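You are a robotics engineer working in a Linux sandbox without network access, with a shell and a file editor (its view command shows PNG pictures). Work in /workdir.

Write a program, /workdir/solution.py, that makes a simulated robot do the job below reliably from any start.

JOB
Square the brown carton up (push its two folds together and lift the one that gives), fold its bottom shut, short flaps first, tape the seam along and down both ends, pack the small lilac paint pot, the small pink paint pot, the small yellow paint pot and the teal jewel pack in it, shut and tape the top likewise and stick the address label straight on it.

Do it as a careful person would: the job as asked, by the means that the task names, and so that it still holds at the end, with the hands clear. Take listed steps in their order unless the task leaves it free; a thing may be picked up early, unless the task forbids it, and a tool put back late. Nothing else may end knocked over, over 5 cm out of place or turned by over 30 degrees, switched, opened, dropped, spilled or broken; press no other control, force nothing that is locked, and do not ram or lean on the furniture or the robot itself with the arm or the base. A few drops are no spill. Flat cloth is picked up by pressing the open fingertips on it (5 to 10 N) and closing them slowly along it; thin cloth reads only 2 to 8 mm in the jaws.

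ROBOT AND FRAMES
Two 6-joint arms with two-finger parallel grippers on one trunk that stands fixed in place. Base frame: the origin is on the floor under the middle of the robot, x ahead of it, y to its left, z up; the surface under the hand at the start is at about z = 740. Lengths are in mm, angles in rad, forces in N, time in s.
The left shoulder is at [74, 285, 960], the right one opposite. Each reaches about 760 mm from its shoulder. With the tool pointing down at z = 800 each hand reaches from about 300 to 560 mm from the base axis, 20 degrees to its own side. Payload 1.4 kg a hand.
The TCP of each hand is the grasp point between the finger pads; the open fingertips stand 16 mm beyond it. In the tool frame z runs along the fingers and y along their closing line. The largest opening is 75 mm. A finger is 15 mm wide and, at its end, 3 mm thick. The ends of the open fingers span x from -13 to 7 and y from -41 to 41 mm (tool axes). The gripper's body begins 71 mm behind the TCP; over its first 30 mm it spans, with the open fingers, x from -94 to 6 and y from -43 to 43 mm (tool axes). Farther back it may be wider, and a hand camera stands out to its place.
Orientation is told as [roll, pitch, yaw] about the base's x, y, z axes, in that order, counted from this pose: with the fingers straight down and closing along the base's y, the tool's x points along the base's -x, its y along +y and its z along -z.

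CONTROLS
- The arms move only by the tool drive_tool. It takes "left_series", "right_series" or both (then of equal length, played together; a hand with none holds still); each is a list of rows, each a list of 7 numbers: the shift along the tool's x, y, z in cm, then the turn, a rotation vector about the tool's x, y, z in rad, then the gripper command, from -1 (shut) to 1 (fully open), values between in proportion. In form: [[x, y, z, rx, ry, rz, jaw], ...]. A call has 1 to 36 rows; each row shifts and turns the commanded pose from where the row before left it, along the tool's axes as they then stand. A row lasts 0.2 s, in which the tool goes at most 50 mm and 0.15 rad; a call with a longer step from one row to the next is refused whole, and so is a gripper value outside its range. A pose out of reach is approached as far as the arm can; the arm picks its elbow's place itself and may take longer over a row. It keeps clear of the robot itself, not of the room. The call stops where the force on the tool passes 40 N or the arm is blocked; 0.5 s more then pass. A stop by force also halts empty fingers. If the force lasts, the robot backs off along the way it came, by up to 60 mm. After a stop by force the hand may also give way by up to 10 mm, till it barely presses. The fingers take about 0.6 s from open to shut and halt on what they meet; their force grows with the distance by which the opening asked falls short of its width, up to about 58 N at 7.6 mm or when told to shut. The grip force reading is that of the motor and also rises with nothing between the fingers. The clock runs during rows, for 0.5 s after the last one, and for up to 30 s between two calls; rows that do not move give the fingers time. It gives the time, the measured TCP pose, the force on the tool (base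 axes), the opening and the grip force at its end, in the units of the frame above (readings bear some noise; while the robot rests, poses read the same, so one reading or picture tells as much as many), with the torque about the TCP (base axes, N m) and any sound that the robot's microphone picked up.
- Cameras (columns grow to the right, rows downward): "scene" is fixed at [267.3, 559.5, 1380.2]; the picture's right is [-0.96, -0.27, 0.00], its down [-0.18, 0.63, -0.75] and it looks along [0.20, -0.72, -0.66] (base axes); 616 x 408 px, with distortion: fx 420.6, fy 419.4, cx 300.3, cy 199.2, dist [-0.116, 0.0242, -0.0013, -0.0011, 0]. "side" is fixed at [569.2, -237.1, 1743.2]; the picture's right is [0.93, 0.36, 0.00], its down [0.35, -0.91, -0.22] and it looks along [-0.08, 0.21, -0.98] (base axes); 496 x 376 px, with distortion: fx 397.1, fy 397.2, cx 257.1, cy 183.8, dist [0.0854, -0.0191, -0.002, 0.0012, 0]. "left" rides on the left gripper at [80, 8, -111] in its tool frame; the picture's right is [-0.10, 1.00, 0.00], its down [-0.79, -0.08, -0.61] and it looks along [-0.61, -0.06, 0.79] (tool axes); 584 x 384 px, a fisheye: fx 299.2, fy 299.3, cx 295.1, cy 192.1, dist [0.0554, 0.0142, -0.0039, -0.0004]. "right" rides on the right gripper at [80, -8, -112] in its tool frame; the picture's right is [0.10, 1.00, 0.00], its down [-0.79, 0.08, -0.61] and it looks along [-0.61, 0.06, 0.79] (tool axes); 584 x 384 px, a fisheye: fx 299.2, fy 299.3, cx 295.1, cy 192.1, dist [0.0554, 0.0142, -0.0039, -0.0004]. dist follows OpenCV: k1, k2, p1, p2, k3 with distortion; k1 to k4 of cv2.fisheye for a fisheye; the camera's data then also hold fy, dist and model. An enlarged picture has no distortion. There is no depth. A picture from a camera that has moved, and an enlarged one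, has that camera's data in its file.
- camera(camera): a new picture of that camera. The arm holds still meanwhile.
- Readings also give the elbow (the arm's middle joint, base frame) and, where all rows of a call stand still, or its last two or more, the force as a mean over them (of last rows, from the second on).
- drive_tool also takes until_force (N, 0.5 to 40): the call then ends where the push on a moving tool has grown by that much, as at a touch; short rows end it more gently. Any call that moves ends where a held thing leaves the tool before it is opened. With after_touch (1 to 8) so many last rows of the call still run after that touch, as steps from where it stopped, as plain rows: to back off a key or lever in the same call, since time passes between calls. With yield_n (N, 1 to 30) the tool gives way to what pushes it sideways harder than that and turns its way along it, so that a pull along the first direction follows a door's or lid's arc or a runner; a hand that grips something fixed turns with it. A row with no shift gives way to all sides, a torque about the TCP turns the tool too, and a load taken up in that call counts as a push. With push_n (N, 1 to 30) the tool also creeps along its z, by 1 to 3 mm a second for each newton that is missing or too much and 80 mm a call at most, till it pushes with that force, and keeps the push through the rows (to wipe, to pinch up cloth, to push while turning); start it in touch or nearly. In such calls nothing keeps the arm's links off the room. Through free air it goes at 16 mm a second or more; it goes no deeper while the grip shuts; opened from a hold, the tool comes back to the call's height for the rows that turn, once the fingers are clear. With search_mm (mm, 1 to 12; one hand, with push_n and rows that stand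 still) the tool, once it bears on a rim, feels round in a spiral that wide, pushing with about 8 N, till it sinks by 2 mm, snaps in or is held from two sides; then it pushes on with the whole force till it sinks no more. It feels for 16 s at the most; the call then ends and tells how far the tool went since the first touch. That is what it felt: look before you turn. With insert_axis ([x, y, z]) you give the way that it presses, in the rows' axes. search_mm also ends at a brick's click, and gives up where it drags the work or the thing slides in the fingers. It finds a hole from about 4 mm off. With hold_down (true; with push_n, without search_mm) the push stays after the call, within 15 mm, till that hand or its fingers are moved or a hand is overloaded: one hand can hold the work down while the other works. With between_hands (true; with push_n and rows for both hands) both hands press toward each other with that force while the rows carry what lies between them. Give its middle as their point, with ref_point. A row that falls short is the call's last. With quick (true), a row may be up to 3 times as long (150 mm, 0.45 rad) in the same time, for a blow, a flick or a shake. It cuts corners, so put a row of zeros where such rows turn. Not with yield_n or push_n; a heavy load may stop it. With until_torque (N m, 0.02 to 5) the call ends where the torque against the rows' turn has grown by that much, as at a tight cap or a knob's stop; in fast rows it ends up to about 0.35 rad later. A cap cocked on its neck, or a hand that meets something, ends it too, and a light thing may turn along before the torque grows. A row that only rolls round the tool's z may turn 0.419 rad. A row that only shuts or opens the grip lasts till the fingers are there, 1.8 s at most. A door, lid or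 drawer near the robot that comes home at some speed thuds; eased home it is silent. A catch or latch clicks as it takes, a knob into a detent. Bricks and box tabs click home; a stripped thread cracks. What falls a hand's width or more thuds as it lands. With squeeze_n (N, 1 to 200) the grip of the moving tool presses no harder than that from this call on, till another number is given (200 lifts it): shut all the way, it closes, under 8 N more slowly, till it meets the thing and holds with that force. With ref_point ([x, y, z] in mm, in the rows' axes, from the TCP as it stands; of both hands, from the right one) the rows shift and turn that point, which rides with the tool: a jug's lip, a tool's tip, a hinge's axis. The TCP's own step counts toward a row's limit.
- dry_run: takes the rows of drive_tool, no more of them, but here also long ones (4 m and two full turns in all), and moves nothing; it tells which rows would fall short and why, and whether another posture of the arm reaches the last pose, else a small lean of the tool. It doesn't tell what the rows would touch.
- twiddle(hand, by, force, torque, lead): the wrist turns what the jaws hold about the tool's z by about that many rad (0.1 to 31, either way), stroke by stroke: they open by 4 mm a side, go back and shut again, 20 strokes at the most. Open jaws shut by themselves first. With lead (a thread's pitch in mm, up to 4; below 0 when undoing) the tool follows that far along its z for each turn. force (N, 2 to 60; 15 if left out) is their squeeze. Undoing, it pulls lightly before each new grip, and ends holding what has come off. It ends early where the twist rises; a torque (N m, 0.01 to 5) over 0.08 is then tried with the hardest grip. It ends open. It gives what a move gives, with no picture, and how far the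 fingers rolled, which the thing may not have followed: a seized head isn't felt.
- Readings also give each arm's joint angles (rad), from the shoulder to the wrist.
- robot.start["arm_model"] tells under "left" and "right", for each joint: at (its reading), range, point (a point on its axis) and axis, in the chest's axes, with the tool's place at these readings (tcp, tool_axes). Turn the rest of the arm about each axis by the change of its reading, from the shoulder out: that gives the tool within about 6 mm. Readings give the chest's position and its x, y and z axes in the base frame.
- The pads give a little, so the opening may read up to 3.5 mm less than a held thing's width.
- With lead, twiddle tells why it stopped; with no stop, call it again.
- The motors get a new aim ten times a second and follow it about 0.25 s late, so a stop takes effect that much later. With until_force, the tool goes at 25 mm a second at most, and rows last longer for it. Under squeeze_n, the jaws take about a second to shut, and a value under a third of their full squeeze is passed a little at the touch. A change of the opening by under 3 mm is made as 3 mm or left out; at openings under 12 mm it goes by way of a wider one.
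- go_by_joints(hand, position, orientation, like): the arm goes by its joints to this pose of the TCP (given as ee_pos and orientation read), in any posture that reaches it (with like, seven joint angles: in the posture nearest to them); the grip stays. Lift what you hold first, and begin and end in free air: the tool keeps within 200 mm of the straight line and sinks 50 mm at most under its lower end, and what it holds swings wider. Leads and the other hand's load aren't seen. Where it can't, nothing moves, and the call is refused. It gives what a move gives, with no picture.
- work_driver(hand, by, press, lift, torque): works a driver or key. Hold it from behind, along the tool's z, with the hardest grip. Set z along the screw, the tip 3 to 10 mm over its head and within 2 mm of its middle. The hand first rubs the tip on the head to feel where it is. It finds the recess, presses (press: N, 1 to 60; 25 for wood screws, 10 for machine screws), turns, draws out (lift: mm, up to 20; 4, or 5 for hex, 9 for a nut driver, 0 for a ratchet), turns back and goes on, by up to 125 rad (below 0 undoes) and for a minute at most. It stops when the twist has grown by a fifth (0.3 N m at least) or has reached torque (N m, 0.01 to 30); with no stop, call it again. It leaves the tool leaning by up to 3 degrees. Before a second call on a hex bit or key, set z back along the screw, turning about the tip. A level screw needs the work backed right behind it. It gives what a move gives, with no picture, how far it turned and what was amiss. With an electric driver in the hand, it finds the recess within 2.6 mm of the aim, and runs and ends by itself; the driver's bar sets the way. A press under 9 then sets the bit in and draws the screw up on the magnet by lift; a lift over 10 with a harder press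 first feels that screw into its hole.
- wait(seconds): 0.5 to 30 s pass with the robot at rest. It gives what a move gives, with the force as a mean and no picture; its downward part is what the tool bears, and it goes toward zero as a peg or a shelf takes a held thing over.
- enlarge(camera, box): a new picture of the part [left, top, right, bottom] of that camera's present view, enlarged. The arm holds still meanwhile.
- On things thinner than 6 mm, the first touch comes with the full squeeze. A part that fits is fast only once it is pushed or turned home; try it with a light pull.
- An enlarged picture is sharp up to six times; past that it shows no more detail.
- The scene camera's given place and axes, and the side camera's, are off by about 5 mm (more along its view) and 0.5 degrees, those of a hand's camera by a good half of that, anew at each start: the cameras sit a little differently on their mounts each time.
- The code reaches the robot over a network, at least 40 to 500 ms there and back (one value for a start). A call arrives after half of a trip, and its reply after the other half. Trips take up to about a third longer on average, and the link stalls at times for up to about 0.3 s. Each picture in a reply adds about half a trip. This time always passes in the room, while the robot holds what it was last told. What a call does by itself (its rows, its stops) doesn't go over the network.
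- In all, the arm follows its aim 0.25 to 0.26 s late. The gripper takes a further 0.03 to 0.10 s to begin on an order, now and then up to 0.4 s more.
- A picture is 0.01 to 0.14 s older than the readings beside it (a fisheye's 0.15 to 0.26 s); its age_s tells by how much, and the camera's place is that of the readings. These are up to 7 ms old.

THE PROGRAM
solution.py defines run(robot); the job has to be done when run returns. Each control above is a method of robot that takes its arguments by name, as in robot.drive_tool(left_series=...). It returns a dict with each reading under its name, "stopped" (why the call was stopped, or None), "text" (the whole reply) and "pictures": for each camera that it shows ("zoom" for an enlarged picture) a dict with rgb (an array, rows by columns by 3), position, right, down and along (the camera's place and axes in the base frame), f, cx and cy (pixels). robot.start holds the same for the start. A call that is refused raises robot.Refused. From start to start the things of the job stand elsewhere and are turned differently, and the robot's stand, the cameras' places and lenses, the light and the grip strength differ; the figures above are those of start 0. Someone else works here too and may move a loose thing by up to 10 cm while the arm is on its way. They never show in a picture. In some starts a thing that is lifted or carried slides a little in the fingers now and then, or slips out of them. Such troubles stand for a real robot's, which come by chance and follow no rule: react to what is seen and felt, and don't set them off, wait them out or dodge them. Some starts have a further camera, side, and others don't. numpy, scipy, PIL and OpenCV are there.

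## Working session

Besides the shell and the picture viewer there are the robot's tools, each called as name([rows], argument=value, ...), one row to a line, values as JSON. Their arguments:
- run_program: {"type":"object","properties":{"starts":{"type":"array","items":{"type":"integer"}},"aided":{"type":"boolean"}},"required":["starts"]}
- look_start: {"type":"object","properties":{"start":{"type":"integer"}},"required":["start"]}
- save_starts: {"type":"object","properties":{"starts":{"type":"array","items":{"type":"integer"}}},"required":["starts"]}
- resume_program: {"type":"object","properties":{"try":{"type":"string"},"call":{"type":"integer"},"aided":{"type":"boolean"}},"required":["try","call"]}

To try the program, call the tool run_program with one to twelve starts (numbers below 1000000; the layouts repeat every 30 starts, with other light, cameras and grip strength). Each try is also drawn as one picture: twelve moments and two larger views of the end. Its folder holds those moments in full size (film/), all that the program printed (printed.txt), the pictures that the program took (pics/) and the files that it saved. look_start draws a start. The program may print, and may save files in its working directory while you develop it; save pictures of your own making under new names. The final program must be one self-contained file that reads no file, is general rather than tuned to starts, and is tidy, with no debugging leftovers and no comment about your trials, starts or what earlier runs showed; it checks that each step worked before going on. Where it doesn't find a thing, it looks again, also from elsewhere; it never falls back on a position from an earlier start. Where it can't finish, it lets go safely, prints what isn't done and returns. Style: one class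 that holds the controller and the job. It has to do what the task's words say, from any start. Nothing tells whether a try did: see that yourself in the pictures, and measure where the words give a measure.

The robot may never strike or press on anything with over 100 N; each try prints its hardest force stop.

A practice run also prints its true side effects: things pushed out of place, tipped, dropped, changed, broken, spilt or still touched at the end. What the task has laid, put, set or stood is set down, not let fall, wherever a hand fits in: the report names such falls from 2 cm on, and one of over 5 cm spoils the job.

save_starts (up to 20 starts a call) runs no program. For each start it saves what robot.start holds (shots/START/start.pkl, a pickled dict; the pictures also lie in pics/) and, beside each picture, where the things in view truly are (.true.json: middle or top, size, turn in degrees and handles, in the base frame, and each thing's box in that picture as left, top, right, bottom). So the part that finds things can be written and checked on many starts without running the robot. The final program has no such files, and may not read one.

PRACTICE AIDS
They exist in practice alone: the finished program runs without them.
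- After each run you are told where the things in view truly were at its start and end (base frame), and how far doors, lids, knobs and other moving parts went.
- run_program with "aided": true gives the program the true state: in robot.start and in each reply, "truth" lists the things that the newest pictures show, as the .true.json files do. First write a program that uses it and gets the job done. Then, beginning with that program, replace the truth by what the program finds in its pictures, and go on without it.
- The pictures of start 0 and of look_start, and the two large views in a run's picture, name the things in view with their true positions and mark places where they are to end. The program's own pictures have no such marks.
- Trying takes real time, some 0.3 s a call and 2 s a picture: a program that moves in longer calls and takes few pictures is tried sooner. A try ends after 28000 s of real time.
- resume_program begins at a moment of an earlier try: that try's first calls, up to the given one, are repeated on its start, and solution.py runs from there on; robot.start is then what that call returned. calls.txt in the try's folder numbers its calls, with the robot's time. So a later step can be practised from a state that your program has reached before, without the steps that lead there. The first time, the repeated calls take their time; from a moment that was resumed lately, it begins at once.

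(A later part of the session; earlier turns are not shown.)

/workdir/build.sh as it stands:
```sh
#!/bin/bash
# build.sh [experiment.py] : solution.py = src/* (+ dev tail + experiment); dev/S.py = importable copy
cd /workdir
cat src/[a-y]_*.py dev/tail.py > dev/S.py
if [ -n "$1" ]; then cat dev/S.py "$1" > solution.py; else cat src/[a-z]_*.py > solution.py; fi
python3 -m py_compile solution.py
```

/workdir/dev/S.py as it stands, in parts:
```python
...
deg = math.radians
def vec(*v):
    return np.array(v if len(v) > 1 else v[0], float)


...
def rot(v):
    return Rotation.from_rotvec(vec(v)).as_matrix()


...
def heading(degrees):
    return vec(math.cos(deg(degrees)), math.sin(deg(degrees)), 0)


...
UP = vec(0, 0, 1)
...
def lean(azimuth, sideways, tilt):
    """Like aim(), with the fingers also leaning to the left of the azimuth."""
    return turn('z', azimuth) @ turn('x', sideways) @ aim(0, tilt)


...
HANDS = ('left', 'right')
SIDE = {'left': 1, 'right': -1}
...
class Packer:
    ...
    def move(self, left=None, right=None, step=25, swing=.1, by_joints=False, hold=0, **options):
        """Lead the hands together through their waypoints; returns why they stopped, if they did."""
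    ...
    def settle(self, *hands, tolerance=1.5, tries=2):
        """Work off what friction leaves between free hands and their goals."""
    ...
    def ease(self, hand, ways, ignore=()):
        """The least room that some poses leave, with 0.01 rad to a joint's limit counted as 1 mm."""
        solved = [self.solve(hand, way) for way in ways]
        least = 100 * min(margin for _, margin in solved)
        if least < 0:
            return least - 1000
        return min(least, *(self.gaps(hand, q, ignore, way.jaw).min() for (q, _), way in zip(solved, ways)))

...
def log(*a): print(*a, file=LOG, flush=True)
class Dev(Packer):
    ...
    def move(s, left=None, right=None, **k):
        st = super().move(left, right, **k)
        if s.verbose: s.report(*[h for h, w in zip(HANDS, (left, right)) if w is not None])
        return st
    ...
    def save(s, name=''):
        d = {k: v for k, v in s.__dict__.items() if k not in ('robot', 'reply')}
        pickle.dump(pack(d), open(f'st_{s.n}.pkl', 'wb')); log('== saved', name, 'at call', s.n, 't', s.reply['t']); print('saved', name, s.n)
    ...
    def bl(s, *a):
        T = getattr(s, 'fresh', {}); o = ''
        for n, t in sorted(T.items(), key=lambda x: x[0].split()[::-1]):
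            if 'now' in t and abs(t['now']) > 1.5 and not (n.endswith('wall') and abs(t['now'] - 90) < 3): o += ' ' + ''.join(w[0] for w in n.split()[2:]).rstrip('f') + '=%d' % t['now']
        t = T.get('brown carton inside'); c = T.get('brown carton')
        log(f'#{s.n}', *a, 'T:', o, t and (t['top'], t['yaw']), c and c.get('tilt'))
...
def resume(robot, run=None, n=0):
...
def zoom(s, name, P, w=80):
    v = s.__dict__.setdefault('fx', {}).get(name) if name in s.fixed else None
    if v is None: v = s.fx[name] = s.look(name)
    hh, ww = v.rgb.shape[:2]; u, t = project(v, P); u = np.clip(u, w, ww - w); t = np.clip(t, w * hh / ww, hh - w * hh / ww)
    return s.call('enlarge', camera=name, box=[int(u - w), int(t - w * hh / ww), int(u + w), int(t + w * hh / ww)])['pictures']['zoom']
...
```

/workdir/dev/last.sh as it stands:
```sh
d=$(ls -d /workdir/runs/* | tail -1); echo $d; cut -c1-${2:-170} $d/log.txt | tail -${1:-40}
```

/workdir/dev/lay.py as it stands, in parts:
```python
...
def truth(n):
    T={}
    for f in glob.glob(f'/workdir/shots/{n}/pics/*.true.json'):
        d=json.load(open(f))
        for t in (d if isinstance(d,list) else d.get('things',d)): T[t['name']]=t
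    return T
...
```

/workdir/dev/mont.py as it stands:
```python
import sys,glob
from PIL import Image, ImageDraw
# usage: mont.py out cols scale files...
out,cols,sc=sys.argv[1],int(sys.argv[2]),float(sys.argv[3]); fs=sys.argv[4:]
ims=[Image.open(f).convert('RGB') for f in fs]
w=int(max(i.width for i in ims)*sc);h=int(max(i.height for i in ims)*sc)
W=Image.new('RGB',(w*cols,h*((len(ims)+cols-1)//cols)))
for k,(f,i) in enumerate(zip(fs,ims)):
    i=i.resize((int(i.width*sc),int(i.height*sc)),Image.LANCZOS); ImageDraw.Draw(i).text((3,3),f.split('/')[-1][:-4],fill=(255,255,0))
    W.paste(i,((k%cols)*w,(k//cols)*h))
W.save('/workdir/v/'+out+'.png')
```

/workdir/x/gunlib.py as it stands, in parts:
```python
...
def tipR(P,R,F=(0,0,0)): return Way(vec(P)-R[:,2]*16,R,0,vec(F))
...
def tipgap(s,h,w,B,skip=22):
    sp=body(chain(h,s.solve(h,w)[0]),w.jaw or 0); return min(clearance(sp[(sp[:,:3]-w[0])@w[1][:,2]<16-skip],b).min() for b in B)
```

```bash
cd /workdir; dev/last.sh 40 200; ls runs/057_start24/pics | tail; python3 dev/mont.py a 3 0.8 $(ls runs/057_start24/pics/*zoom*.png | tail -6)
```

```text
/workdir/runs/057_start24
left (0, 45, 0) 34.73334885158257
right (-30, 55, -15) 40.29220840242548
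#239 l at [303.  151.5 855.9] err [7.4 0.2 3.2] rot [-0.6 -1.8  1. ] F [ 1.1 -1.9  0.7] w 0.0
#239 r at [ 434.3 -100.4  853. ] err [7.8 1.4 0.3] rot [ 0.  -1.1 -1.3] F [ 0.2 -0.1 -2.6] w 0.0
#240 l at [301.8 142.6 837. ] err [-2.3  5.5 -4.3] rot [ 0.8 -0.1 -0.8] F [0.  1.3 1.3] w 0.0
#241 r at [420.5 -89.1 840.4] err [-0.5 -0.3  1.6] rot [-0.2 -1.3  1. ] F [-6.1  0.5  0.3] w 0.0
cpu 0.049659027999999994
#242 l at [313.5 119.4 823.9] err [-1.4  2.6 -1.4] rot [ 0.3  0.7 -0.8] F [-2.9  1.2  1.6] w 0.0
#242 r at [402.  -69.  820.8] err [-8.2 -0.6 -2.1] rot [-0.7  1.1  1. ] F [ 4.4  0.7 -1.4] w 0.0
#245 T:  bb=90 fb=90 lb=94 rb=91 ([380.0, 37.0, 911.0], -152.0) 90
== saved beside at call 245 t 476.1
#246 l at [318.7 107.1 825.2] err [-1.8  0.9 -0.1] rot [ 0.1 -0.3 -0.6] F [-5.7  9.   3.5] w 0.0
#246 r at [403.4 -58.8 818.4] err [-1.2 -1.  -4.5] rot [0.6 0.1 0.2] F [ 7.8 -5.9 -2.2] w 0.0
#247 T:  bb=90 fb=90 lb=94 rb=91 ([381.0, 35.0, 911.0], -153.0) 90
#248 l at [315.7 106.1 856.7] err [-4.7 -0.1 -4.7] rot [ 0.7  1.  -0.7] F [-2.2  4.8 -4.1] w 0.0
#248 r at [402.4 -57.7 854.7] err [-2.2  0.2 -4.2] rot [0.3 1.  0.1] F [ 1.8 -4.9 -3.1] w 0.0
#249 850 T:  bb=90 fb=90 lb=94 rb=91 ([380.0, 38.0, 941.0], -152.0) 89
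#250 l at [315.6 105.9 887. ] err [-4.9 -0.3 -4.3] rot [ 0.6  0.6 -0.7] F [-2.7  3.7 -4. ] w 0.0
#250 r at [402.2 -57.7 885.6] err [-2.4  0.1 -3.2] rot [0.3 0.8 0.1] F [ 1.9 -4.4 -3. ] w 0.0
#251 880 T:  bb=90 fb=90 lb=94 rb=91 ([380.0, 38.0, 972.0], -152.0) 89
#252 l at [315.3 105.6 911.2] err [-5.2 -0.7 -5.2] rot [ 0.6  0.3 -0.6] F [-2.5  3.7 -4.2] w 0.0
#252 r at [402.7 -57.6 911.1] err [-1.9  0.2 -2.7] rot [0.2 1.1 0.1] F [ 1.5 -4.1 -2.9] w 0.0
#253 905 T:  bb=90 fb=90 lb=94 rb=91 ([380.0, 39.0, 997.0], -152.0) 89
#254 l at [315.2 105.3 931.2] err [-5.2 -0.9 -5.1] rot [ 0.6  0.3 -0.7] F [-2.3  3.1 -3.8] w 0.0
#254 r at [402.4 -57.6 930.6] err [-2.2  0.2 -3.3] rot [0.3 0.9 0.1] F [ 1.4 -4.1 -3.1] w 0.0
#255 925 T:  bb=90 fb=90 lb=94 rb=91 ([380.0, 39.0, 1017.0], -152.0) 89
== saved hanging at call 255 t 485.5
291_zoom.json
291_zoom.png
293_zoom.json
293_zoom.png
295_zoom.json
295_zoom.png
297_zoom.json
297_zoom.png
299_zoom.json
299_zoom.png
```

View /workdir/v/a.png

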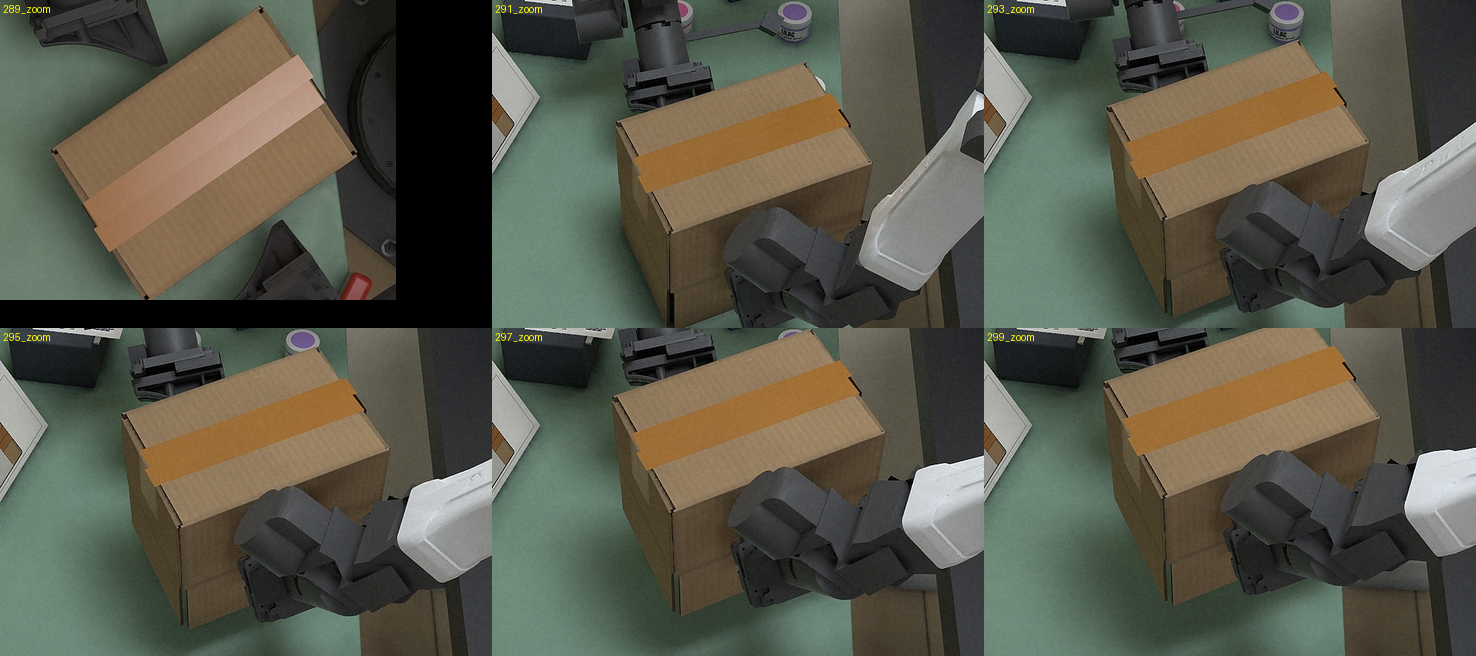

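```bash
cd /workdir; cat > x/flip2.py <<'E'
exec(open('/workdir/x/gunlib.py').read())
def run(robot):
    s=resume(robot,'057_start24',245); s.verbose=True; c,psi=vec(380,37,0),28; t=heading(psi); n=heading(psi+90); B=s.things['carton']
    def W1(h,R,a,z,gap=0,N=0): return tipR(c+t*a+UP*z+n*SIDE[h]*(80+gap),R,-n*SIDE[h]*N)
    A,Z0=-55,794; top=-25
    path=[(A,Z0),(A+5,840),(A+15,890),(top,930),(top,962),(top+30,948),(top+60,939),(top+90,924),(top+115,900),(top+130,875),(top+132,863)]
    RR={}
    for h in HANDS:
        sc=lambda o:(lambda R:min(s.ease(h,[W1(h,R,A,Z0+10,30)]+[W1(h,R,*p,-5) for p in path[::2]],('carton',*HANDS)),2.5*tipgap(s,h,W1(h,R,A,Z0),B)))(lean(psi+o[0],-SIDE[h]*o[1],o[2]))
        o=max(itertools.product((-30,-15,0,15,30),(45,55,65),(-15,0,15,30,45)),key=sc); log(h,o,sc(o)); RR[h]=lean(psi+o[0],-SIDE[h]*o[1],o[2])
    W=lambda *a:{h:W1(h,RR[h],*a) for h in HANDS}
    s.move(**W(A,Z0+10,30)); s.move(**W(A,Z0,12)); s.settle(*HANDS); s.bl(); s.save('beside')
    s.move(**W(A,Z0,-4,4.5),step=4,hold=2); zoom(s,'scene',c+UP*880,130); s.bl()
    for a,z in path[1:]:
        s.move(**W(a,z,-4,4.5),step=8,hold=2); zoom(s,'scene',c+UP*880,130); s.bl(a,z)
    s.move(**W(a,z,25,0),step=8,hold=2); zoom(s,'scene',c+UP*880,130); s.bl()
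    s.save('flipped')
E
./build.sh x/flip2.py; python3 dev/mock.py; cat /tmp/mock/log.txt | head -3
```

```text
sim time 29
left (-15, 45, 0) 13.834249169242304
right (-30, 65, 15) 15.711237524371562
#245 l at [277.3 119.3 815.3] err [0. 0. 0.] rot [0. 0. 0.] F [-0.3  0.   0.3] w 21.8
```

resume_program(try="057_start24", call=245, aided=true)

```text
start 24: the program ran to its end; ended at 506 s after 28 calls; force stops 0; side effects: class carton right top is still touched; class carton front top is still touched; picture: runs/058_start24/film.png
truly, at the start (base frame, mm): brown carton middle [411.0, 33.0, 742.0], turned -72.0 degrees; small lilac paint pot middle [312.0, -321.0, 759.0], turned 157.0 degrees; brown carton inside top [368.0, 19.0, 818.0], turned -72.0 degrees; small pink paint pot middle [469.0, -315.0, 759.0], turned -79.0 degrees; small yellow paint pot middle [297.0, -185.0, 759.0], turned -104.0 degrees; teal jewel pack middle [377.0, -411.0, 753.0], turned 26.0 degrees; address label middle [601.0, -312.0, 815.0], turned -96.0 degrees; brown carton left bottom flap middle [319.0, 39.0, 748.0], turned to 0.0 degrees (shut 90.0, open 0.0); brown carton front bottom flap middle [326.0, 5.0, 742.0], turned to 0.0 degrees (shut 90.0, open 0.0); brown carton left wall middle [400.0, 66.0, 748.0], turned to 2.0 degrees (shut 90.0, open 0.0); brown carton back bottom flap middle [374.0, -138.0, 751.0], turned to 0.0 degrees (shut 90.0, open 0.0); brown carton right bottom flap middle [388.0, -170.0, 744.0], turned to -0.0 degrees (shut 90.0, open 0.0); brown carton back wall middle [458.0, -110.0, 751.0], turned to 178.0 degrees (shut 90.0, open 0.0); brown carton left top flap middle [480.0, 93.0, 748.0], turned to 0.0 degrees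 (shut 90.0, open 0.0); brown carton front top flap middle [495.0, 61.0, 742.0], turned to 0.0 degrees (shut 90.0, open 0.0); label feeder middle [627.0, -314.0, 777.0], turned -96.0 degrees
truly, at the end (base frame, mm): brown carton middle [553.0, 211.0, 855.0], turned 148.0 degrees; small lilac paint pot middle [312.0, -321.0, 759.0], turned 157.0 degrees; brown carton inside top [629.0, 168.0, 869.0], turned 148.0 degrees; small pink paint pot middle [469.0, -315.0, 759.0], turned -79.0 degrees; small yellow paint pot middle [297.0, -185.0, 759.0], turned -104.0 degrees; teal jewel pack middle [377.0, -411.0, 753.0], turned 26.0 degrees; address label middle [601.0, -312.0, 815.0], turned -96.0 degrees; brown carton back top flap middle [551.0, 35.0, 874.0], turned to 0.1 degrees (shut 90.0, open 0.0); brown carton right top flap middle [502.0, 112.0, 971.0], turned to 1.7 degrees (shut 90.0, open 0.0); brown carton front top flap middle [476.0, 167.0, 849.0], turned to -0.3 degrees (shut 90.0, open 0.0); brown carton back wall middle [627.0, 80.0, 881.0], turned to 92.0 degrees (shut 90.0, open 0.0); brown carton right wall middle [575.0, 155.0, 979.0], turned to 88.0 degrees (shut 90.0, open 0.0); brown carton left top flap middle [531.0, 94.0, 754.0], turned to 4.1 degrees (shut 90.0, open 0.0); brown carton right bottom flap middle [621.0, 174.0, 944.0], turned to 90.9 degrees (shut 90.0, open 0.0); brown carton back bottom flap middle [652.0, 138.0, 880.0], turned to 90.2 degrees (shut 90.0, open 0.0); brown carton left wall middle [605.0, 136.0, 758.0], turned to 88.0 degrees (shut 90.0, open 0.0)
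truly, parts that move: brown carton left bottom flap turns from 90 (shut) to 0 (open) degrees: 0 at the start, 0 to 94.8 on the way, 94.8 at the end; brown carton front bottom flap turns from 90 (shut) to 0 (open) degrees: 0 at the start, 0 to 90.5 on the way, 90.4 at the end; brown carton left wall turns from 90 (shut) to 0 (open) degrees: 2 at the start, 2 to 88 on the way, 88 at the end; brown carton back bottom flap turns from 90 (shut) to 0 (open) degrees: 0 at the start, 0 to 90.3 on the way, 90.2 at the end; brown carton right bottom flap turns from 90 (shut) to 0 (open) degrees: -0 at the start, -0 to 91.9 on the way, 90.9 at the end; brown carton back wall turns from 90 (shut) to 0 (open) degrees: 178 at the start, 92 to 178 on the way, 92 at the end; brown carton left top flap turns from 90 (shut) to 0 (open) degrees: 0 at the start, 0 to 4.8 on the way, 4.1 at the end; brown carton front top flap turns from 90 (shut) to 0 (open) degrees: 0 at the start, -0.3 to 5 on the way, -0.3 at the end
saved beside 249
saved flipped 273
```

```bash
cd /workdir; dev/last.sh 50 150; python3 dev/mont.py a 4 0.7 $(ls $(ls -d runs/* | tail -1)/pics/*zoom*.png | tail -12)
```

```text
/workdir/runs/058_start24
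left (-15, 45, 0) 13.834249169242304
right (-30, 65, 15) 15.711237524371562
#246 l at [277.  121.  813.8] err [-0.3  1.7 -1.6] rot [0.6 0.  0. ] F [-3.7 -0.4  1.4] w 0.0
#246 r at [ 370.8 -101.7  805.6] err [-7.7 -1.9 -5. ] rot [-0.4  1.7  0.5] F [ 2.7  0.4 -4. ] w 0.0
#247 l at [280.8 106.  805.3] err [-4.9  2.6  0. ] rot [ 0.2  0.6 -1. ] F [-2.9  1.4  1.5] w 0.0
#247 r at [361.8 -83.5 800.3] err [-8.2  0.4 -0.2] rot [0.  1.  1.2] F [ 0.9 -0.6  1.7] w 0.0
#249 T:  bb=90 fb=90 lb=94 rb=91 ([380.0, 37.0, 911.0], -152.0) 90
== saved beside at call 249 t 481.3
#250 l at [291.4  94.8 803.4] err [-1.9  5.5 -1.9] rot [0.5 0.8 0.4] F [-5.8  8.8  3.2] w 0.0
#250 r at [359.8 -75.1 795.6] err [-2.7 -5.3 -4.9] rot [-0.8  0.9 -0.8] F [ 3.7 -7.5  1.7] w 0.0
#251 T:  bb=90 fb=90 lb=94 rb=91 bt=6 ft=3 ([378.0, 33.0, 911.0], -155.0) 90
#252 l at [295.7  96.5 845.2] err [-1.9  4.8 -6.1] rot [1.  0.7 0.3] F [-3.6  3.3 -3.7] w 0.0
#252 r at [370.1 -69.8 843.9] err [ 3.2 -2.3 -2.6] rot [-0.6 -0.2 -0.8] F [ 1.7 -5.9 -3.4] w 0.0
#253 -50 840 T:  bb=90 fb=90 lb=94 rb=91 bt=6 ft=5 ([411.0, 57.0, 936.0], -153.0) 88
#254 l at [304.1 100.9 894.7] err [-2.3  4.5 -6.6] rot [1.5 0.2 0.4] F [-3.   3.4 -3.6] w 0.0
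#254 r at [376.8 -65.3 894.9] err [ 1.  -2.6 -1.6] rot [-0.4  0.1 -0.6] F [ 2.2 -5.8 -3.1] w 0.0
#255 -40 890 T:  bb=90 fb=90 rb=91 bt=6 ft=5 ([451.0, 76.0, 942.0], -154.0) 89
#256 l at [328.5  97.  949.3] err [ 8.8 -6.4  8. ] rot [-1.9 -2.9 -0.6] F [-0.3 -0.8 -2.6] w 0.0
#256 r at [373.5 -44.1 935.1] err [-15.4  11.6  -1.4] rot [0.6 2.  2.8] F [-0.3  0.1 -2.9] w 0.0
#257 -25 930 T:  bb=90 fb=90 rb=91 ([544.0, 101.0, 851.0], -69.0) 92
#258 l at [327.5  97.4 979.1] err [ 7.8 -6.   5.8] rot [-2.  -2.8 -0.8] F [-0.7 -0.8 -3. ] w 0.0
#258 r at [374.  -43.9 969. ] err [-15.   11.8   0.4] rot [0.7 2.  2.8] F [-0.1  0.2 -3.3] w 0.0
#259 -25 962 T:  bb=90 fb=90 rb=91 ([544.0, 101.0, 851.0], -69.0) 92
#260 l at [353.2 106.9 966.7] err [  7.  -10.5   7.4] rot [-2.2 -2.7 -1.1] F [-4.6 -1.2 -0.9] w 0.0
#260 r at [396.7 -30.  958.1] err [-18.8  11.7   3.5] rot [1.1 1.9 3.2] F [-4.5 -2.   0.7] w 0.0
#261 5 948 T:  bb=90 fb=90 rb=91 rt=1 ([549.0, 102.0, 851.0], -69.0) 92
#262 l at [377.7 116.8 966.4] err [  5.  -14.8  16. ] rot [-4.4 -2.8 -1.7] F [-5.2 -1.6  1.7] w 0.0
#262 r at [421.1 -14.6 949.3] err [-20.9  12.9   3.8] rot [1.5 1.7 4. ] F [-4.5 -2.6  0.8] w 0.0
#263 35 939 T:  bb=90 fb=90 rb=91 rt=1 ([573.0, 117.0, 851.0], -67.0) 92
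#264 l at [401.6 124.8 966.1] err [  2.4 -20.8  30.8] rot [-7.8 -2.9 -2.6] F [-5.8 -1.6  4.4] w 0.0
#264 r at [445.7   1.9 936.8] err [-22.7  15.3   6.3] rot [1.7 1.8 4.4] F [-4.9 -2.9  1.2] w 0.0
#265 65 924 T:  bb=90 fb=90 rb=91 rt=1 ([598.0, 131.0, 851.0], -73.0) 92
#266 l at [423.  128.  959.1] err [  1.8 -29.4  47.8] rot [-11.1  -3.2  -3.4] F [-6.6 -2.2  8.7] w 0.0
#266 r at [467.3  14.3 913. ] err [-23.2  16.    6.5] rot [1.6 1.8 4.3] F [-5.6 -3.4  1.5] w 0.0
#267 90 900 T:  bb=90 fb=90 rb=91 lt=4 rt=1 ([626.0, 142.0, 858.0], -131.0) 92
#268 l at [434.3 126.7 958.3] err [ -0.2 -37.7  72. ] rot [-15.8  -3.6  -4.5] F [-7.8 -1.1 14.4] w 0.0
#268 r at [479.4  21.9 887.6] err [-24.4  16.6   6.1] rot [1.5 2.  4.3] F [-5.7 -3.6  2.1] w 0.0
#269 105 875 T:  bb=90 fb=90 rb=91 bt=1 lt=4 rt=1 ([637.0, 146.0, 858.0], -130.0) 92
#270 l at [435.5 126.8 958.2] err [ -0.8 -38.6  83.9] rot [-18.4  -3.7  -5. ] F [-4.8  0.4 18.8] w 0.0
#270 r at [480.8  24.6 874.9] err [-24.7  18.3   5.3] rot [1.5 2.1 4.3] F [-4.9 -3.   1.7] w 0.0
#271 107 863 T:  bb=90 rb=91 bt=2 lt=4 rt=1 ([638.0, 147.0, 858.0], -130.0) 92
#272 l at [420.  158.2 957.6] err [ -2.6 -32.7  83.2] rot [-18.1  -2.1  -2.3] F [-2.2 -0.7 19.4] w 0.0
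#272 r at [518.  -18.3 874.6] err [-1.1  1.   5.1] rot [0.3 0.1 0.2] F [-6.3 -1.4  1.4] w 0.0
#273 T:  bb=90 rb=90 lt=4 rt=1 ([629.0, 168.0, 869.0], 148.0) 82
== saved flipped at call 273 t 505.7
```

View /workdir/v/a.png

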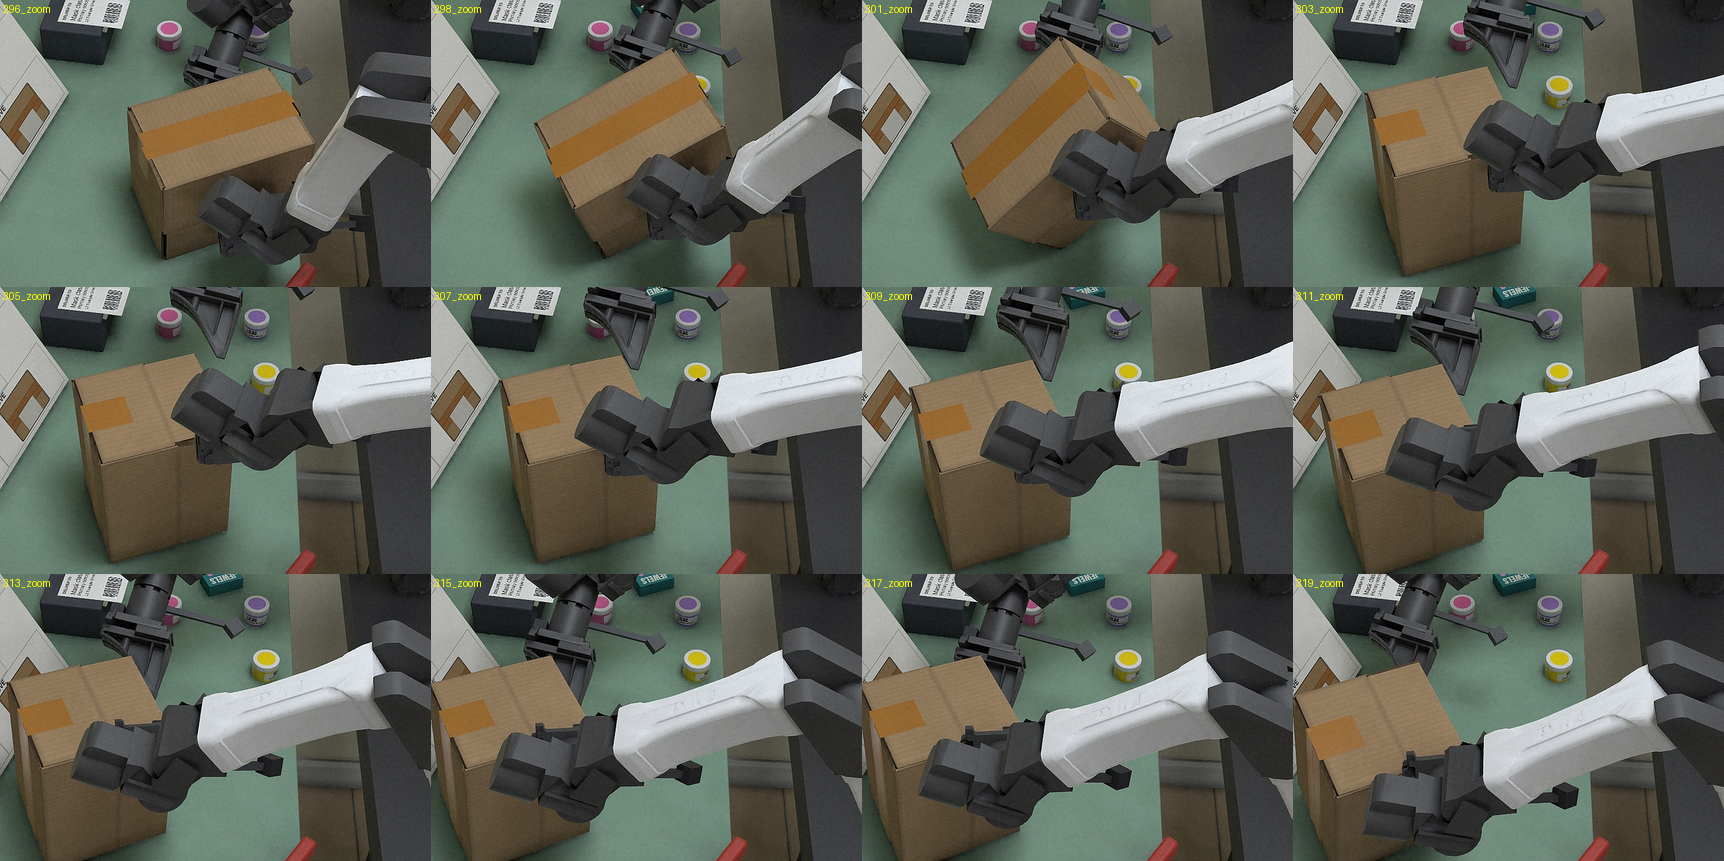

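```bash
cd /workdir; cat > x/flip3.py <<'E'
exec(open('/workdir/x/gunlib.py').read())
def run(robot):
    s=resume(robot,'057_start24',245); s.verbose=True; c,psi=vec(380,37,0),28; t=heading(psi); n=heading(psi+90); B=s.things['carton']
    def W1(h,R,a,z,spin=0,gap=0,N=0): return tipR(c+t*a+UP*z+n*SIDE[h]*(80+gap),rot(n*deg(spin))@R,-n*SIDE[h]*N)
    A,Z0=-85,826; top=-15; r=220
    path=[(A,Z0,0),(A+15,880,-5),(A+45,935,-15),(top,972,-25),(top,972,10)]+[(top+r*np.sin(deg(f)),740+r*np.cos(deg(f)),10) for f in (10,20,30,38)]+[(top+140,880,10),(top+140,838,10)]
    RR={}
    for h in HANDS:
        sc=lambda o:(lambda R:min(s.ease(h,[W1(h,R,A,Z0+10,0,30)]+[W1(h,R,*p) for p in path],('carton',*HANDS)),2.5*tipgap(s,h,W1(h,R,A,Z0),B)))(lean(psi+o[0],-SIDE[h]*o[1],o[2]))
        o=max(itertools.product((-45,-30,-15,0,15,30),(45,55,65,75),(-15,0,15,30,45)),key=sc); log(h,o,sc(o)); RR[h]=lean(psi+o[0],-SIDE[h]*o[1],o[2])
    W=lambda *a:{h:W1(h,RR[h],*a) for h in HANDS}
    s.move(**W(A,Z0+10,0,30)); s.move(**W(A,Z0,0,12)); s.settle(*HANDS); s.bl(); s.save('beside')
    s.move(**W(A,Z0,0,0,5.5),step=4,hold=2); zoom(s,'scene',c+UP*880,130); s.bl()
    for p in path[1:]:
        s.move(**W(*p,0,5.5),step=8,swing=.05,hold=2); zoom(s,'scene',c+UP*880,130); s.bl(vec(p))
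    s.move(**W(*p,25,0),step=8,hold=2); zoom(s,'scene',c+UP*880,130); s.bl()
    s.save('flipped')
E
./build.sh x/flip3.py; python3 dev/mock.py; cat /tmp/mock/log.txt | head -2
```

```text
sim time 32
left (0, 45, -15) 33.60276010458925
right (0, 65, 45) 17.028265636811746
```

resume_program(try="057_start24", call=245, aided=true)

```text
start 24: the program ran to its end; ended at 509 s after 28 calls; force stops 0; side effects: none; picture: runs/059_start24/film.png
truly, at the start (base frame, mm): brown carton middle [411.0, 33.0, 742.0], turned -72.0 degrees; small lilac paint pot middle [312.0, -321.0, 759.0], turned 157.0 degrees; brown carton inside top [368.0, 19.0, 818.0], turned -72.0 degrees; small pink paint pot middle [469.0, -315.0, 759.0], turned -79.0 degrees; small yellow paint pot middle [297.0, -185.0, 759.0], turned -104.0 degrees; teal jewel pack middle [377.0, -411.0, 753.0], turned 26.0 degrees; address label middle [601.0, -312.0, 815.0], turned -96.0 degrees; brown carton left bottom flap middle [319.0, 39.0, 748.0], turned to 0.0 degrees (shut 90.0, open 0.0); brown carton front bottom flap middle [326.0, 5.0, 742.0], turned to 0.0 degrees (shut 90.0, open 0.0); brown carton left wall middle [400.0, 66.0, 748.0], turned to 2.0 degrees (shut 90.0, open 0.0); brown carton back bottom flap middle [374.0, -138.0, 751.0], turned to 0.0 degrees (shut 90.0, open 0.0); brown carton right bottom flap middle [388.0, -170.0, 744.0], turned to -0.0 degrees (shut 90.0, open 0.0); brown carton back wall middle [458.0, -110.0, 751.0], turned to 178.0 degrees (shut 90.0, open 0.0); brown carton left top flap middle [480.0, 93.0, 748.0], turned to 0.0 degrees (shut 90.0, open 0.0); brown carton front top flap middle [495.0, 61.0, 742.0], turned to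 0.0 degrees (shut 90.0, open 0.0); label feeder middle [627.0, -314.0, 777.0], turned -96.0 degrees
truly, at the end (base frame, mm): brown carton middle [376.0, 141.0, 792.0], turned 20.0 degrees; small lilac paint pot middle [312.0, -321.0, 759.0], turned 157.0 degrees; brown carton inside top [402.0, 69.0, 748.0], turned 20.0 degrees; small pink paint pot middle [469.0, -315.0, 759.0], turned -79.0 degrees; small yellow paint pot middle [297.0, -185.0, 759.0], turned -104.0 degrees; teal jewel pack middle [377.0, -411.0, 753.0], turned 26.0 degrees; address label middle [601.0, -312.0, 815.0], turned -96.0 degrees; brown carton front top flap middle [376.0, 141.0, 881.0], turned to 0.5 degrees (shut 90.0, open 0.0); brown carton back top flap middle [432.0, -1.0, 881.0], turned to 0.5 degrees (shut 90.0, open 0.0); brown carton back wall middle [433.0, -2.0, 792.0], turned to 92.0 degrees (shut 90.0, open 0.0); brown carton right top flap middle [510.0, 108.0, 877.0], turned to 0.0 degrees (shut 90.0, open 0.0); brown carton right wall middle [510.0, 108.0, 792.0], turned to 88.0 degrees (shut 90.0, open 0.0); brown carton front bottom flap middle [389.0, 105.0, 742.0], turned to 90.4 degrees (shut 90.0, open 0.0); brown carton right bottom flap middle [474.0, 94.0, 746.0], turned to 90.7 degrees (shut 90.0, open 0.0); brown carton back bottom flap middle [420.0, 34.0, 742.0], turned to 90.2 degrees (shut 90.0, open 0.0); red tape gun middle [312.0, 302.0, 769.0], turned 55.0 degrees
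truly, parts that move: brown carton left bottom flap turns from 90 (shut) to 0 (open) degrees: 0 at the start, 0 to 94.8 on the way, 91.9 at the end; brown carton front bottom flap turns from 90 (shut) to 0 (open) degrees: 0 at the start, 0 to 90.5 on the way, 90.4 at the end; brown carton left wall turns from 90 (shut) to 0 (open) degrees: 2 at the start, 2 to 2 on the way, 2 at the end; brown carton back bottom flap turns from 90 (shut) to 0 (open) degrees: 0 at the start, 0 to 90.3 on the way, 90.2 at the end; brown carton right bottom flap turns from 90 (shut) to 0 (open) degrees: -0 at the start, -0 to 91.8 on the way, 90.7 at the end; brown carton back wall turns from 90 (shut) to 0 (open) degrees: 178 at the start, 92 to 178 on the way, 92 at the end; brown carton left top flap turns from 90 (shut) to 0 (open) degrees: 0 at the start, 0 to 1.2 on the way, 1.2 at the end; brown carton front top flap turns from 90 (shut) to 0 (open) degrees: 0 at the start, 0 to 1 on the way, 0.5 at the end
saved beside 249
saved flipped 273
```

```bash
cd /workdir; dev/last.sh 44 125; python3 dev/mont.py a 4 0.7 $(ls $(ls -d runs/* | tail -1)/pics/*zoom*.png | tail -12)
```

```text
/workdir/runs/059_start24
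right (0, 65, 45) 17.028265636811746
#246 l at [247.9 107.1 843.6] err [-3.9  1.3 -3.4] rot [ 0.8 -0.  -0.1] F [ 2.8  0.  -2.1] w 0.0
#246 r at [ 337.9 -115.9  829.3] err [-13.6  -1.5 -11.5] rot [-1.1  4.5  0.7] F [ 0.4 -0.3 -0.1] w 0.0
#247 l at [256.   88.8 837.8] err [-4.3 -1.1  0.8] rot [-0.   0.4 -1.1] F [-2.7  1.9  1.5] w 0.0
#247 r at [333.2 -97.6 828.1] err [-9.7  0.9 -2.7] rot [-0.2  1.6  0.7] F [ 1.2 -1.5  2.3] w 0.0
#249 T:  bb=90 fb=90 lb=94 rb=91 ([380.0, 37.0, 911.0], -152.0) 90
== saved beside at call 249 t 481.5
#250 l at [267.8  82.3 836.6] err [ 1.9  3.  -0.3] rot [-0.   0.1  0.6] F [-6.3  9.3  2.5] w 0.0
#250 r at [333.9 -92.7 826.2] err [-3.4 -4.8 -4.6] rot [-0.5  0.6 -0.6] F [ 3.6 -8.3  2.8] w 0.0
#251 T:  bb=90 fb=90 lb=94 rb=91 ([375.0, 24.0, 911.0], -159.0) 90
#252 l at [277.6  89.  887.7] err [-0.7  3.1 -3.6] rot [0.6 0.3 0.1] F [-3.6  3.4 -3.9] w 0.0
#252 r at [352.5 -82.2 884.3] err [ 2.3 -1.1  0.5] rot [-0.4 -0.2 -0.4] F [ 1.7 -5.7 -3.5] w 0.0
#253 [-70. 880.  -5.] T:  bb=90 fb=90 lb=94 rb=91 ([409.0, 48.0, 935.0], -155.0) 91
#254 l at [301.  102.  942.6] err [-2.  3. -4.] rot [ 0.4  0.4 -0. ] F [-3.2  4.1 -2. ] w 0.0
#254 r at [377.4 -67.3 936.8] err [ 1.1 -0.1  0.1] rot [-0.1 -0.1 -0.2] F [ 3.2 -6.4 -2.8] w 0.0
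#255 [-40. 935. -15.] T:  bb=90 fb=90 lb=94 rb=91 ([448.0, 71.0, 936.0], -153.0) 91
#256 l at [322.5 113.2 980.1] err [-0.8  3.4 -3.6] rot [0.5 0.5 0.5] F [-2.9  4.5 -3.1] w 0.0
#256 r at [396.9 -56.4 968.6] err [-1.4 -0.9 -3. ] rot [-0.6  0.6 -0.1] F [-0.5 -7.4  1.9] w 0.0
#257 [-15. 972. -25.] T:  bb=90 fb=90 lb=93 rb=91 None 95
#258 l at [329.2 118.6 971.5] err [ -0.2   5.6 -10.6] rot [2.6 0.2 0.2] F [-7.2  3.5 -2.8] w 0.0
#258 r at [395.7 -54.3 981.6] err [-4.4  0.3  2.9] rot [0.5 0.6 0.7] F [-1.9 -6.4 -0.7] w 0.0
#259 [-15. 972.  10.] T:  bb=90 fb=90 lb=93 rb=91 None 90
#260 l at [362.1 129.4 969.8] err [-1.  -1.6  3.1] rot [-0.6  0.  -0.3] F [-6.8  2.9  0.4] w 0.0
#260 r at [437.6 -39.1 976.9] err [ 3.9 -2.5 13.5] rot [ 1.4 -2.1  0. ] F [-1.2 -8.   2.1] w 0.0
#261 [ 23.2 956.7  10. ] T:  bb=90 fb=90 lb=93 rb=91 None 92
#262 l at [395.4 147.9 960.5] err [-0.4 -0.5  3.7] rot [-0.9  0.1  0.2] F [-7.6  3.   0.5] w 0.0
#262 r at [471.2 -20.5 970. ] err [ 4.8 -1.2 16.6] rot [ 1.6 -2.8 -0.1] F [-1.3 -7.7  1.9] w 0.0
#263 [ 60.2 946.7  10. ] T:  bb=90 fb=90 lb=92 rb=91 None 91
#264 l at [428.3 164.9 945. ] err [1.8 0.2 4.5] rot [-1.  -0.9 -0.1] F [-7.1  2.2  0.1] w 0.0
#264 r at [502.4  -4.4 958.8] err [ 5.3 -1.4 21.6] rot [ 1.7 -3.  -0.3] F [-1.3 -7.8  2.7] w 0.0
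#265 [ 95.  930.5  10. ] T:  bb=90 fb=90 lb=92 rb=91 None 91
#266 l at [447.9 179.2 922.6] err [-1.1  2.6 -0.8] rot [-0.2 -0.1 -0.2] F [-8.7  2.7 -0.6] w 0.0
#266 r at [518.1   8.2 927.8] err [-1.6 -0.8  7.7] rot [ 0.6 -0.1  0.1] F [-3.5 -7.9  0.9] w 0.0
#267 [120.4 913.4  10. ] T:  bb=90 fb=90 lb=92 rb=90 None 91
#268 l at [452.6 181.2 888.5] err [-0.3  2.4 -1.6] rot [-0.1 -0.1 -0.2] F [-2.   4.5  1.4] w 0.0
#268 r at [523.6  10.5 894.1] err [-0.  -0.7  7.4] rot [ 0.4 -0.4 -0.3] F [ 3.4 -6.1  1.9] w 0.0
#269 [125. 880.  10.] T:  bb=90 fb=90 lb=92 rb=90 None 90
#270 l at [452.1 182.  848.4] err [-0.8  3.3  0.4] rot [-0.1  0.1 -0. ] F [-1.8  5.1  2.5] w 0.0
#270 r at [522.5  10.7 851.8] err [-1.1 -0.4  7.2] rot [ 0.2  0.4 -0.1] F [ 2.7 -6.2  2.9] w 0.0
#271 [125. 838.  10.] T:  bb=90 fb=90 lb=92 rb=90 None 90
#272 l at [437.  201.5 842.1] err [-4.2  0.6 -6. ] rot [-0.2  1.4 -0.1] F [ 4.5  0.9 -2. ] w 0.0
#272 r at [536.9 -12.2 850. ] err [ 1.5 -1.3  5.3] rot [ 0.2 -0.4  0. ] F [-6.3 -1.2  1.7] w 0.0
#273 T:  bb=90 fb=90 lb=91 rb=90 None 90
== saved flipped at call 273 t 509.3
```

View /workdir/v/a.png

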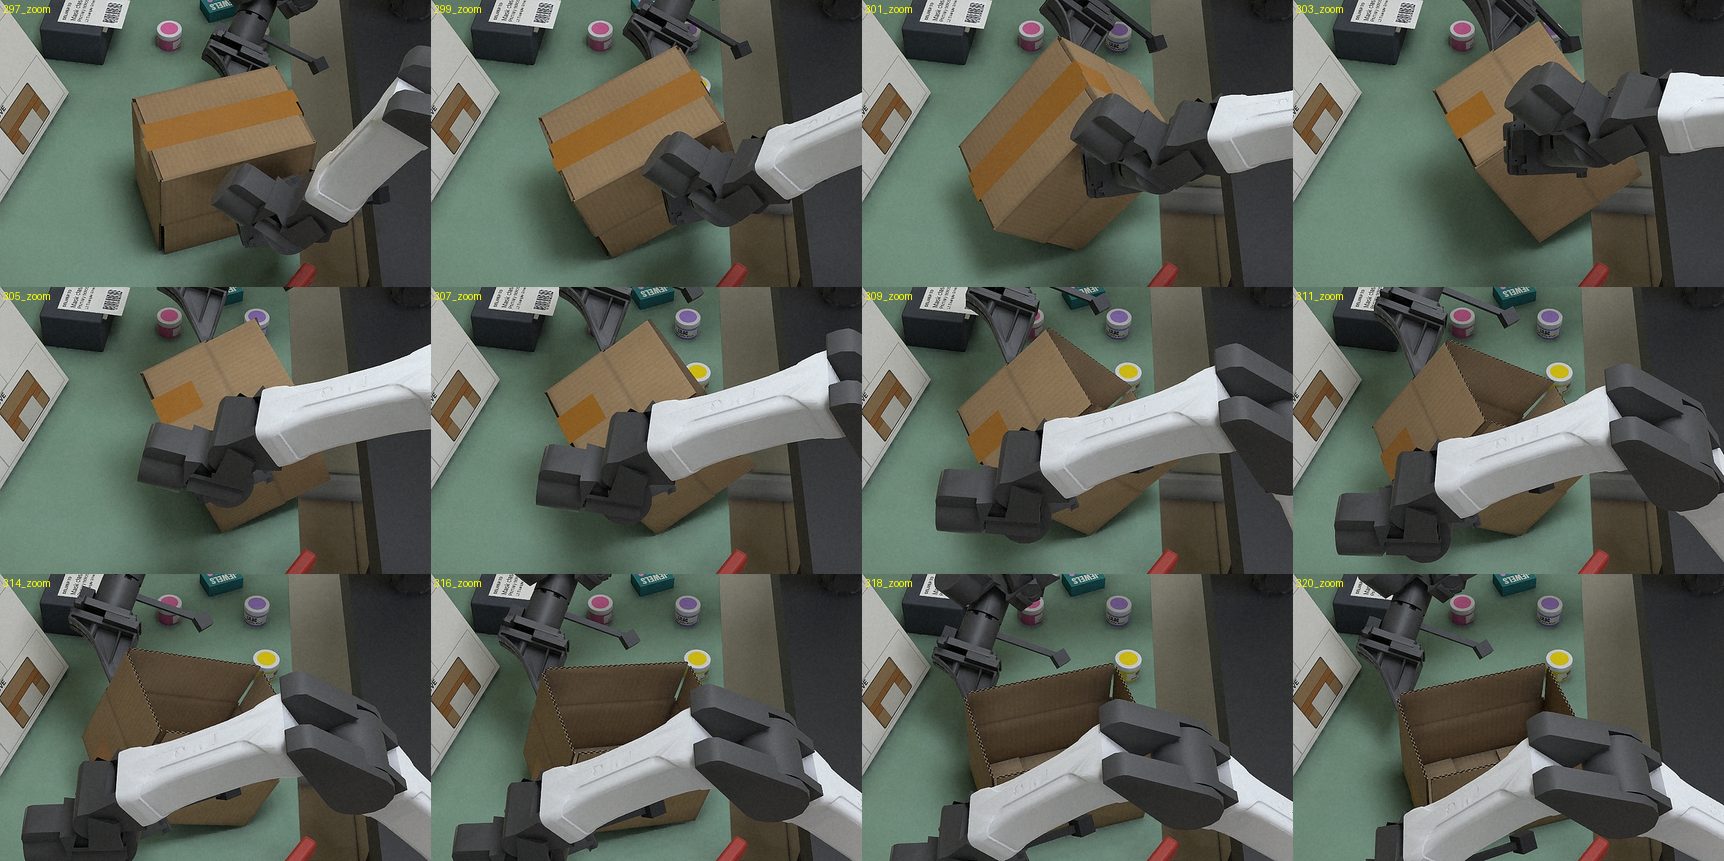

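```bash
cd /workdir; cat dev/lay.py; cat > dev/t.py <<'E'
from lay import *
import numpy as np
for n in range(30):
    T=truth(n); o='%2d '%n
    for k,a in (('brown carton','C'),('red tape gun','G'),('small lilac paint pot','l'),('small pink paint pot','p'),('small yellow paint pot','y'),('teal jewel pack','j'),('address label','L')):
        t=T.get(k) or next((v for kk,v in T.items() if kk.endswith(k.split()[-2]+' '+k.split()[-1]) and a in 'G'),None)
        o+=' %s(%d,%d%s)'%(a,*t['centre'][:2],',%d'%t['yaw'] if a in 'CGjL' else '') if t else ' %s?'%a
    print(o,[k for k in T if not any(w in k for w in ('carton','pot','pack','label','gun'))])
E
python3 dev/t.py
```

```text
from lib import *
import pickle,glob
def truth(n):
    T={}
    for f in glob.glob(f'/workdir/shots/{n}/pics/*.true.json'):
        d=json.load(open(f))
        for t in (d if isinstance(d,list) else d.get('things',d)): T[t['name']]=t
    return T
def start(n): return pickle.load(open(f'/workdir/shots/{n}/start.pkl','rb'))
def orth(c,z=740,x0=100,x1=900,y0=-600,y1=700,k=4):
    X,Yy=np.meshgrid(np.arange(x1,x0,-k),np.arange(y1,y0,-k),indexing='ij')
    uv=project(c,np.c_[X.ravel(),Yy.ravel(),np.full(X.size,z)]).astype(np.float32).reshape(*X.shape,2)
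    return cv2.remap(c['rgb'],uv[...,0],uv[...,1],cv2.INTER_LINEAR)
if __name__=='__main__':
    ims=[]
    for n in range(30):
        st=start(n); T=truth(n); k=4
        im=np.clip(orth(st['pictures']['scene'],k=k)*1.2,0,255).astype(np.uint8)
        px=lambda p:(int((700-p[1])/k),int((900-p[0])/k))
        def rect(c,yaw,a,b,col):
            R=Rz(D(yaw)); cv2.polylines(im,[np.array([px(A(c)+R@A(i*a/2,j*b/2,0)) for i,j in((1,1),(1,-1),(-1,-1),(-1,1))])],True,col,1)
        for nm,t in T.items():
            if 'pot' in nm or 'pack' in nm or 'feeder' in nm or 'gun' in nm: rect(t['centre'],t['yaw'],*t['size'][:2],(255,0,0) if 'gun' in nm else (0,0,255))
        t=T['brown carton']; rect(A(t['centre'])+Rz(D(t['yaw']))@A(75,0,0),t['yaw'],370,252,(255,255,0))
        for p in ((60,300),(60,-300),(400,0)): cv2.drawMarker(im,px(p),(255,255,255),cv2.MARKER_CROSS,8)
        cv2.putText(im,str(n),(3,14),0,.55,(255,255,0),2); ims.append(im)
        g=T.get('red tape gun'); print(n,t['centre'][:2],t['yaw'],g and (g['centre'][:2],g['yaw']),'side' in st['pictures'],A(st['pictures']['scene']['position']))
    cv2.imwrite('/workdir/v/a.png',np.vstack([np.hstack(ims[i:i+5]) for i in range(0,30,5)])[:,:,::-1])
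 0  C(452,99,-92) G? l(462,-262) p(363,-410) y(531,-185) j(364,-325,-93) L(574,-289,-91) []
 1  C(515,31,-119) G(392,268,14) l(593,-219) p(360,-230) y(394,-416) j(297,-333,39) L(562,-359,-59) []
 2  C(393,5,-90) G? l(235,-481) p(315,-388) y(335,-298) j(221,-327,-42) L(416,-423,-96) []
 3  C(462,19,-74) G? l(311,-366) p(309,-106) y(409,-323) j(489,-413,106) L(599,-373,-57) []
 4  C(438,133,-25) G? l(756,-102) p(520,-124) y(607,-240) j(704,-155,127) L(768,24,-61) []
 5  C(497,46,-98) G? l(520,-411) p(468,-244) y(339,-269) j(257,-114,6) L(554,-297,-83) []
 6  C(415,189,-31) G(274,373,53) l(619,-125) p(710,-63) y(661,-215) j(533,-152,50) L(735,49,-63) []
 7  C(493,55,-90) G? l(399,-348) p(651,-298) y(521,-483) j(347,-464,157) L(510,-283,-84) []
 8  C(425,34,-79) G? l(389,-259) p(260,-296) y(266,-145) j(436,-356,71) L(537,-324,-97) []
 9  C(451,-1,-104) G? l(574,-399) p(415,-318) y(251,-391) j(292,-300,9) L(572,-283,-95) []
10  C(524,26,-82) G(537,264,10) l(468,-292) p(399,-383) y(388,-279) j(579,-412,-94) L(664,-290,-89) []
11  C(382,15,-53) G? l(276,-183) p(287,-400) y(436,-459) j(400,-367,-2) L(539,-335,-99) []
12  C? G(277,383,54) l(605,-66) p(467,-82) y(756,-78) j(653,-182,-66) L(667,-14,-47) []
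13  C(493,96,-119) G? l(339,-236) p(615,-149) y(430,-349) j(346,-377,-134) L(599,-273,-93) []
14  C? G(264,354,55) l(641,3) p(621,-259) y(716,-121) j(532,-160,174) L(748,13,-45) []
15  C(283,416,-43) G? l(522,222) p(722,110) y(487,136) j(614,128,94) L(648,282,-30) []
16  C(507,48,-112) G? l(494,-273) p(413,-282) y(321,-279) j(357,-395,-139) L(591,-257,-85) []
17  C(528,43,-121) G? l(303,-196) p(589,-221) y(415,-444) j(365,-359,-19) L(563,-388,-112) []
18  C(509,-22,-100) G(481,215,8) l(370,-329) p(297,-229) y(472,-331) j(389,-432,148) L(496,-452,-97) []
19  C(517,100,-88) G? l(349,-116) p(490,-359) y(417,-242) j(385,-327,141) L(607,-231,-99) []
20  C(468,110,-95) G? l(425,-227) p(504,-353) y(345,-191) j(366,-338,-40) L(612,-308,-125) []
21  C(416,211,-45) G(264,354,55) l(644,-261) p(723,-94) y(608,-55) j(601,-195,138) L(748,13,-45) []
22  C(406,-51,-81) G(387,277,8) l(291,-332) p(391,-459) y(410,-371) j(271,-424,-109) L(574,-350,-90) []
23  C(502,52,-85) G(502,270,10) l(349,-264) p(428,-306) y(345,-174) j(411,-447,169) L(644,-280,-97) []
24  C(411,33,-72) G? l(312,-321) p(469,-315) y(297,-185) j(377,-411,26) L(601,-312,-96) []
25  C(389,-7,-69) G? l(301,-415) p(399,-348) y(221,-325) j(221,-170,-29) L(503,-323,-115) []
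26  C(531,59,-101) G(490,311,9) l(312,-198) p(341,-278) y(445,-415) j(447,-280,-107) L(572,-297,-72) []
27  C(443,105,-90) G? l(447,-185) p(348,-185) y(462,-385) j(263,-328,-32) L(538,-270,-90) []
28  C(467,92,-123) G? l(423,-235) p(470,-329) y(339,-266) j(376,-395,10) L(583,-272,-60) []
29  C(421,95,-35) G? l(412,-192) p(415,-384) y(399,-291) j(312,-306,160) L(555,-335,-124) []
```

```bash
cd /workdir; python3 dev/lay.py > /dev/null 2>&1 || python3 dev/lay.py 2>&1 | tail -3; ls -la v/a.png
```

```text
    t=T['brown carton']; rect(A(t['centre'])+Rz(D(t['yaw']))@A(75,0,0),t['yaw'],370,252,(255,255,0))
      ~^^^^^^^^^^^^^^^^
KeyError: 'brown carton'
-rw-r--r-- 1 agent agent 2332996 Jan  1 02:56 v/a.png
```

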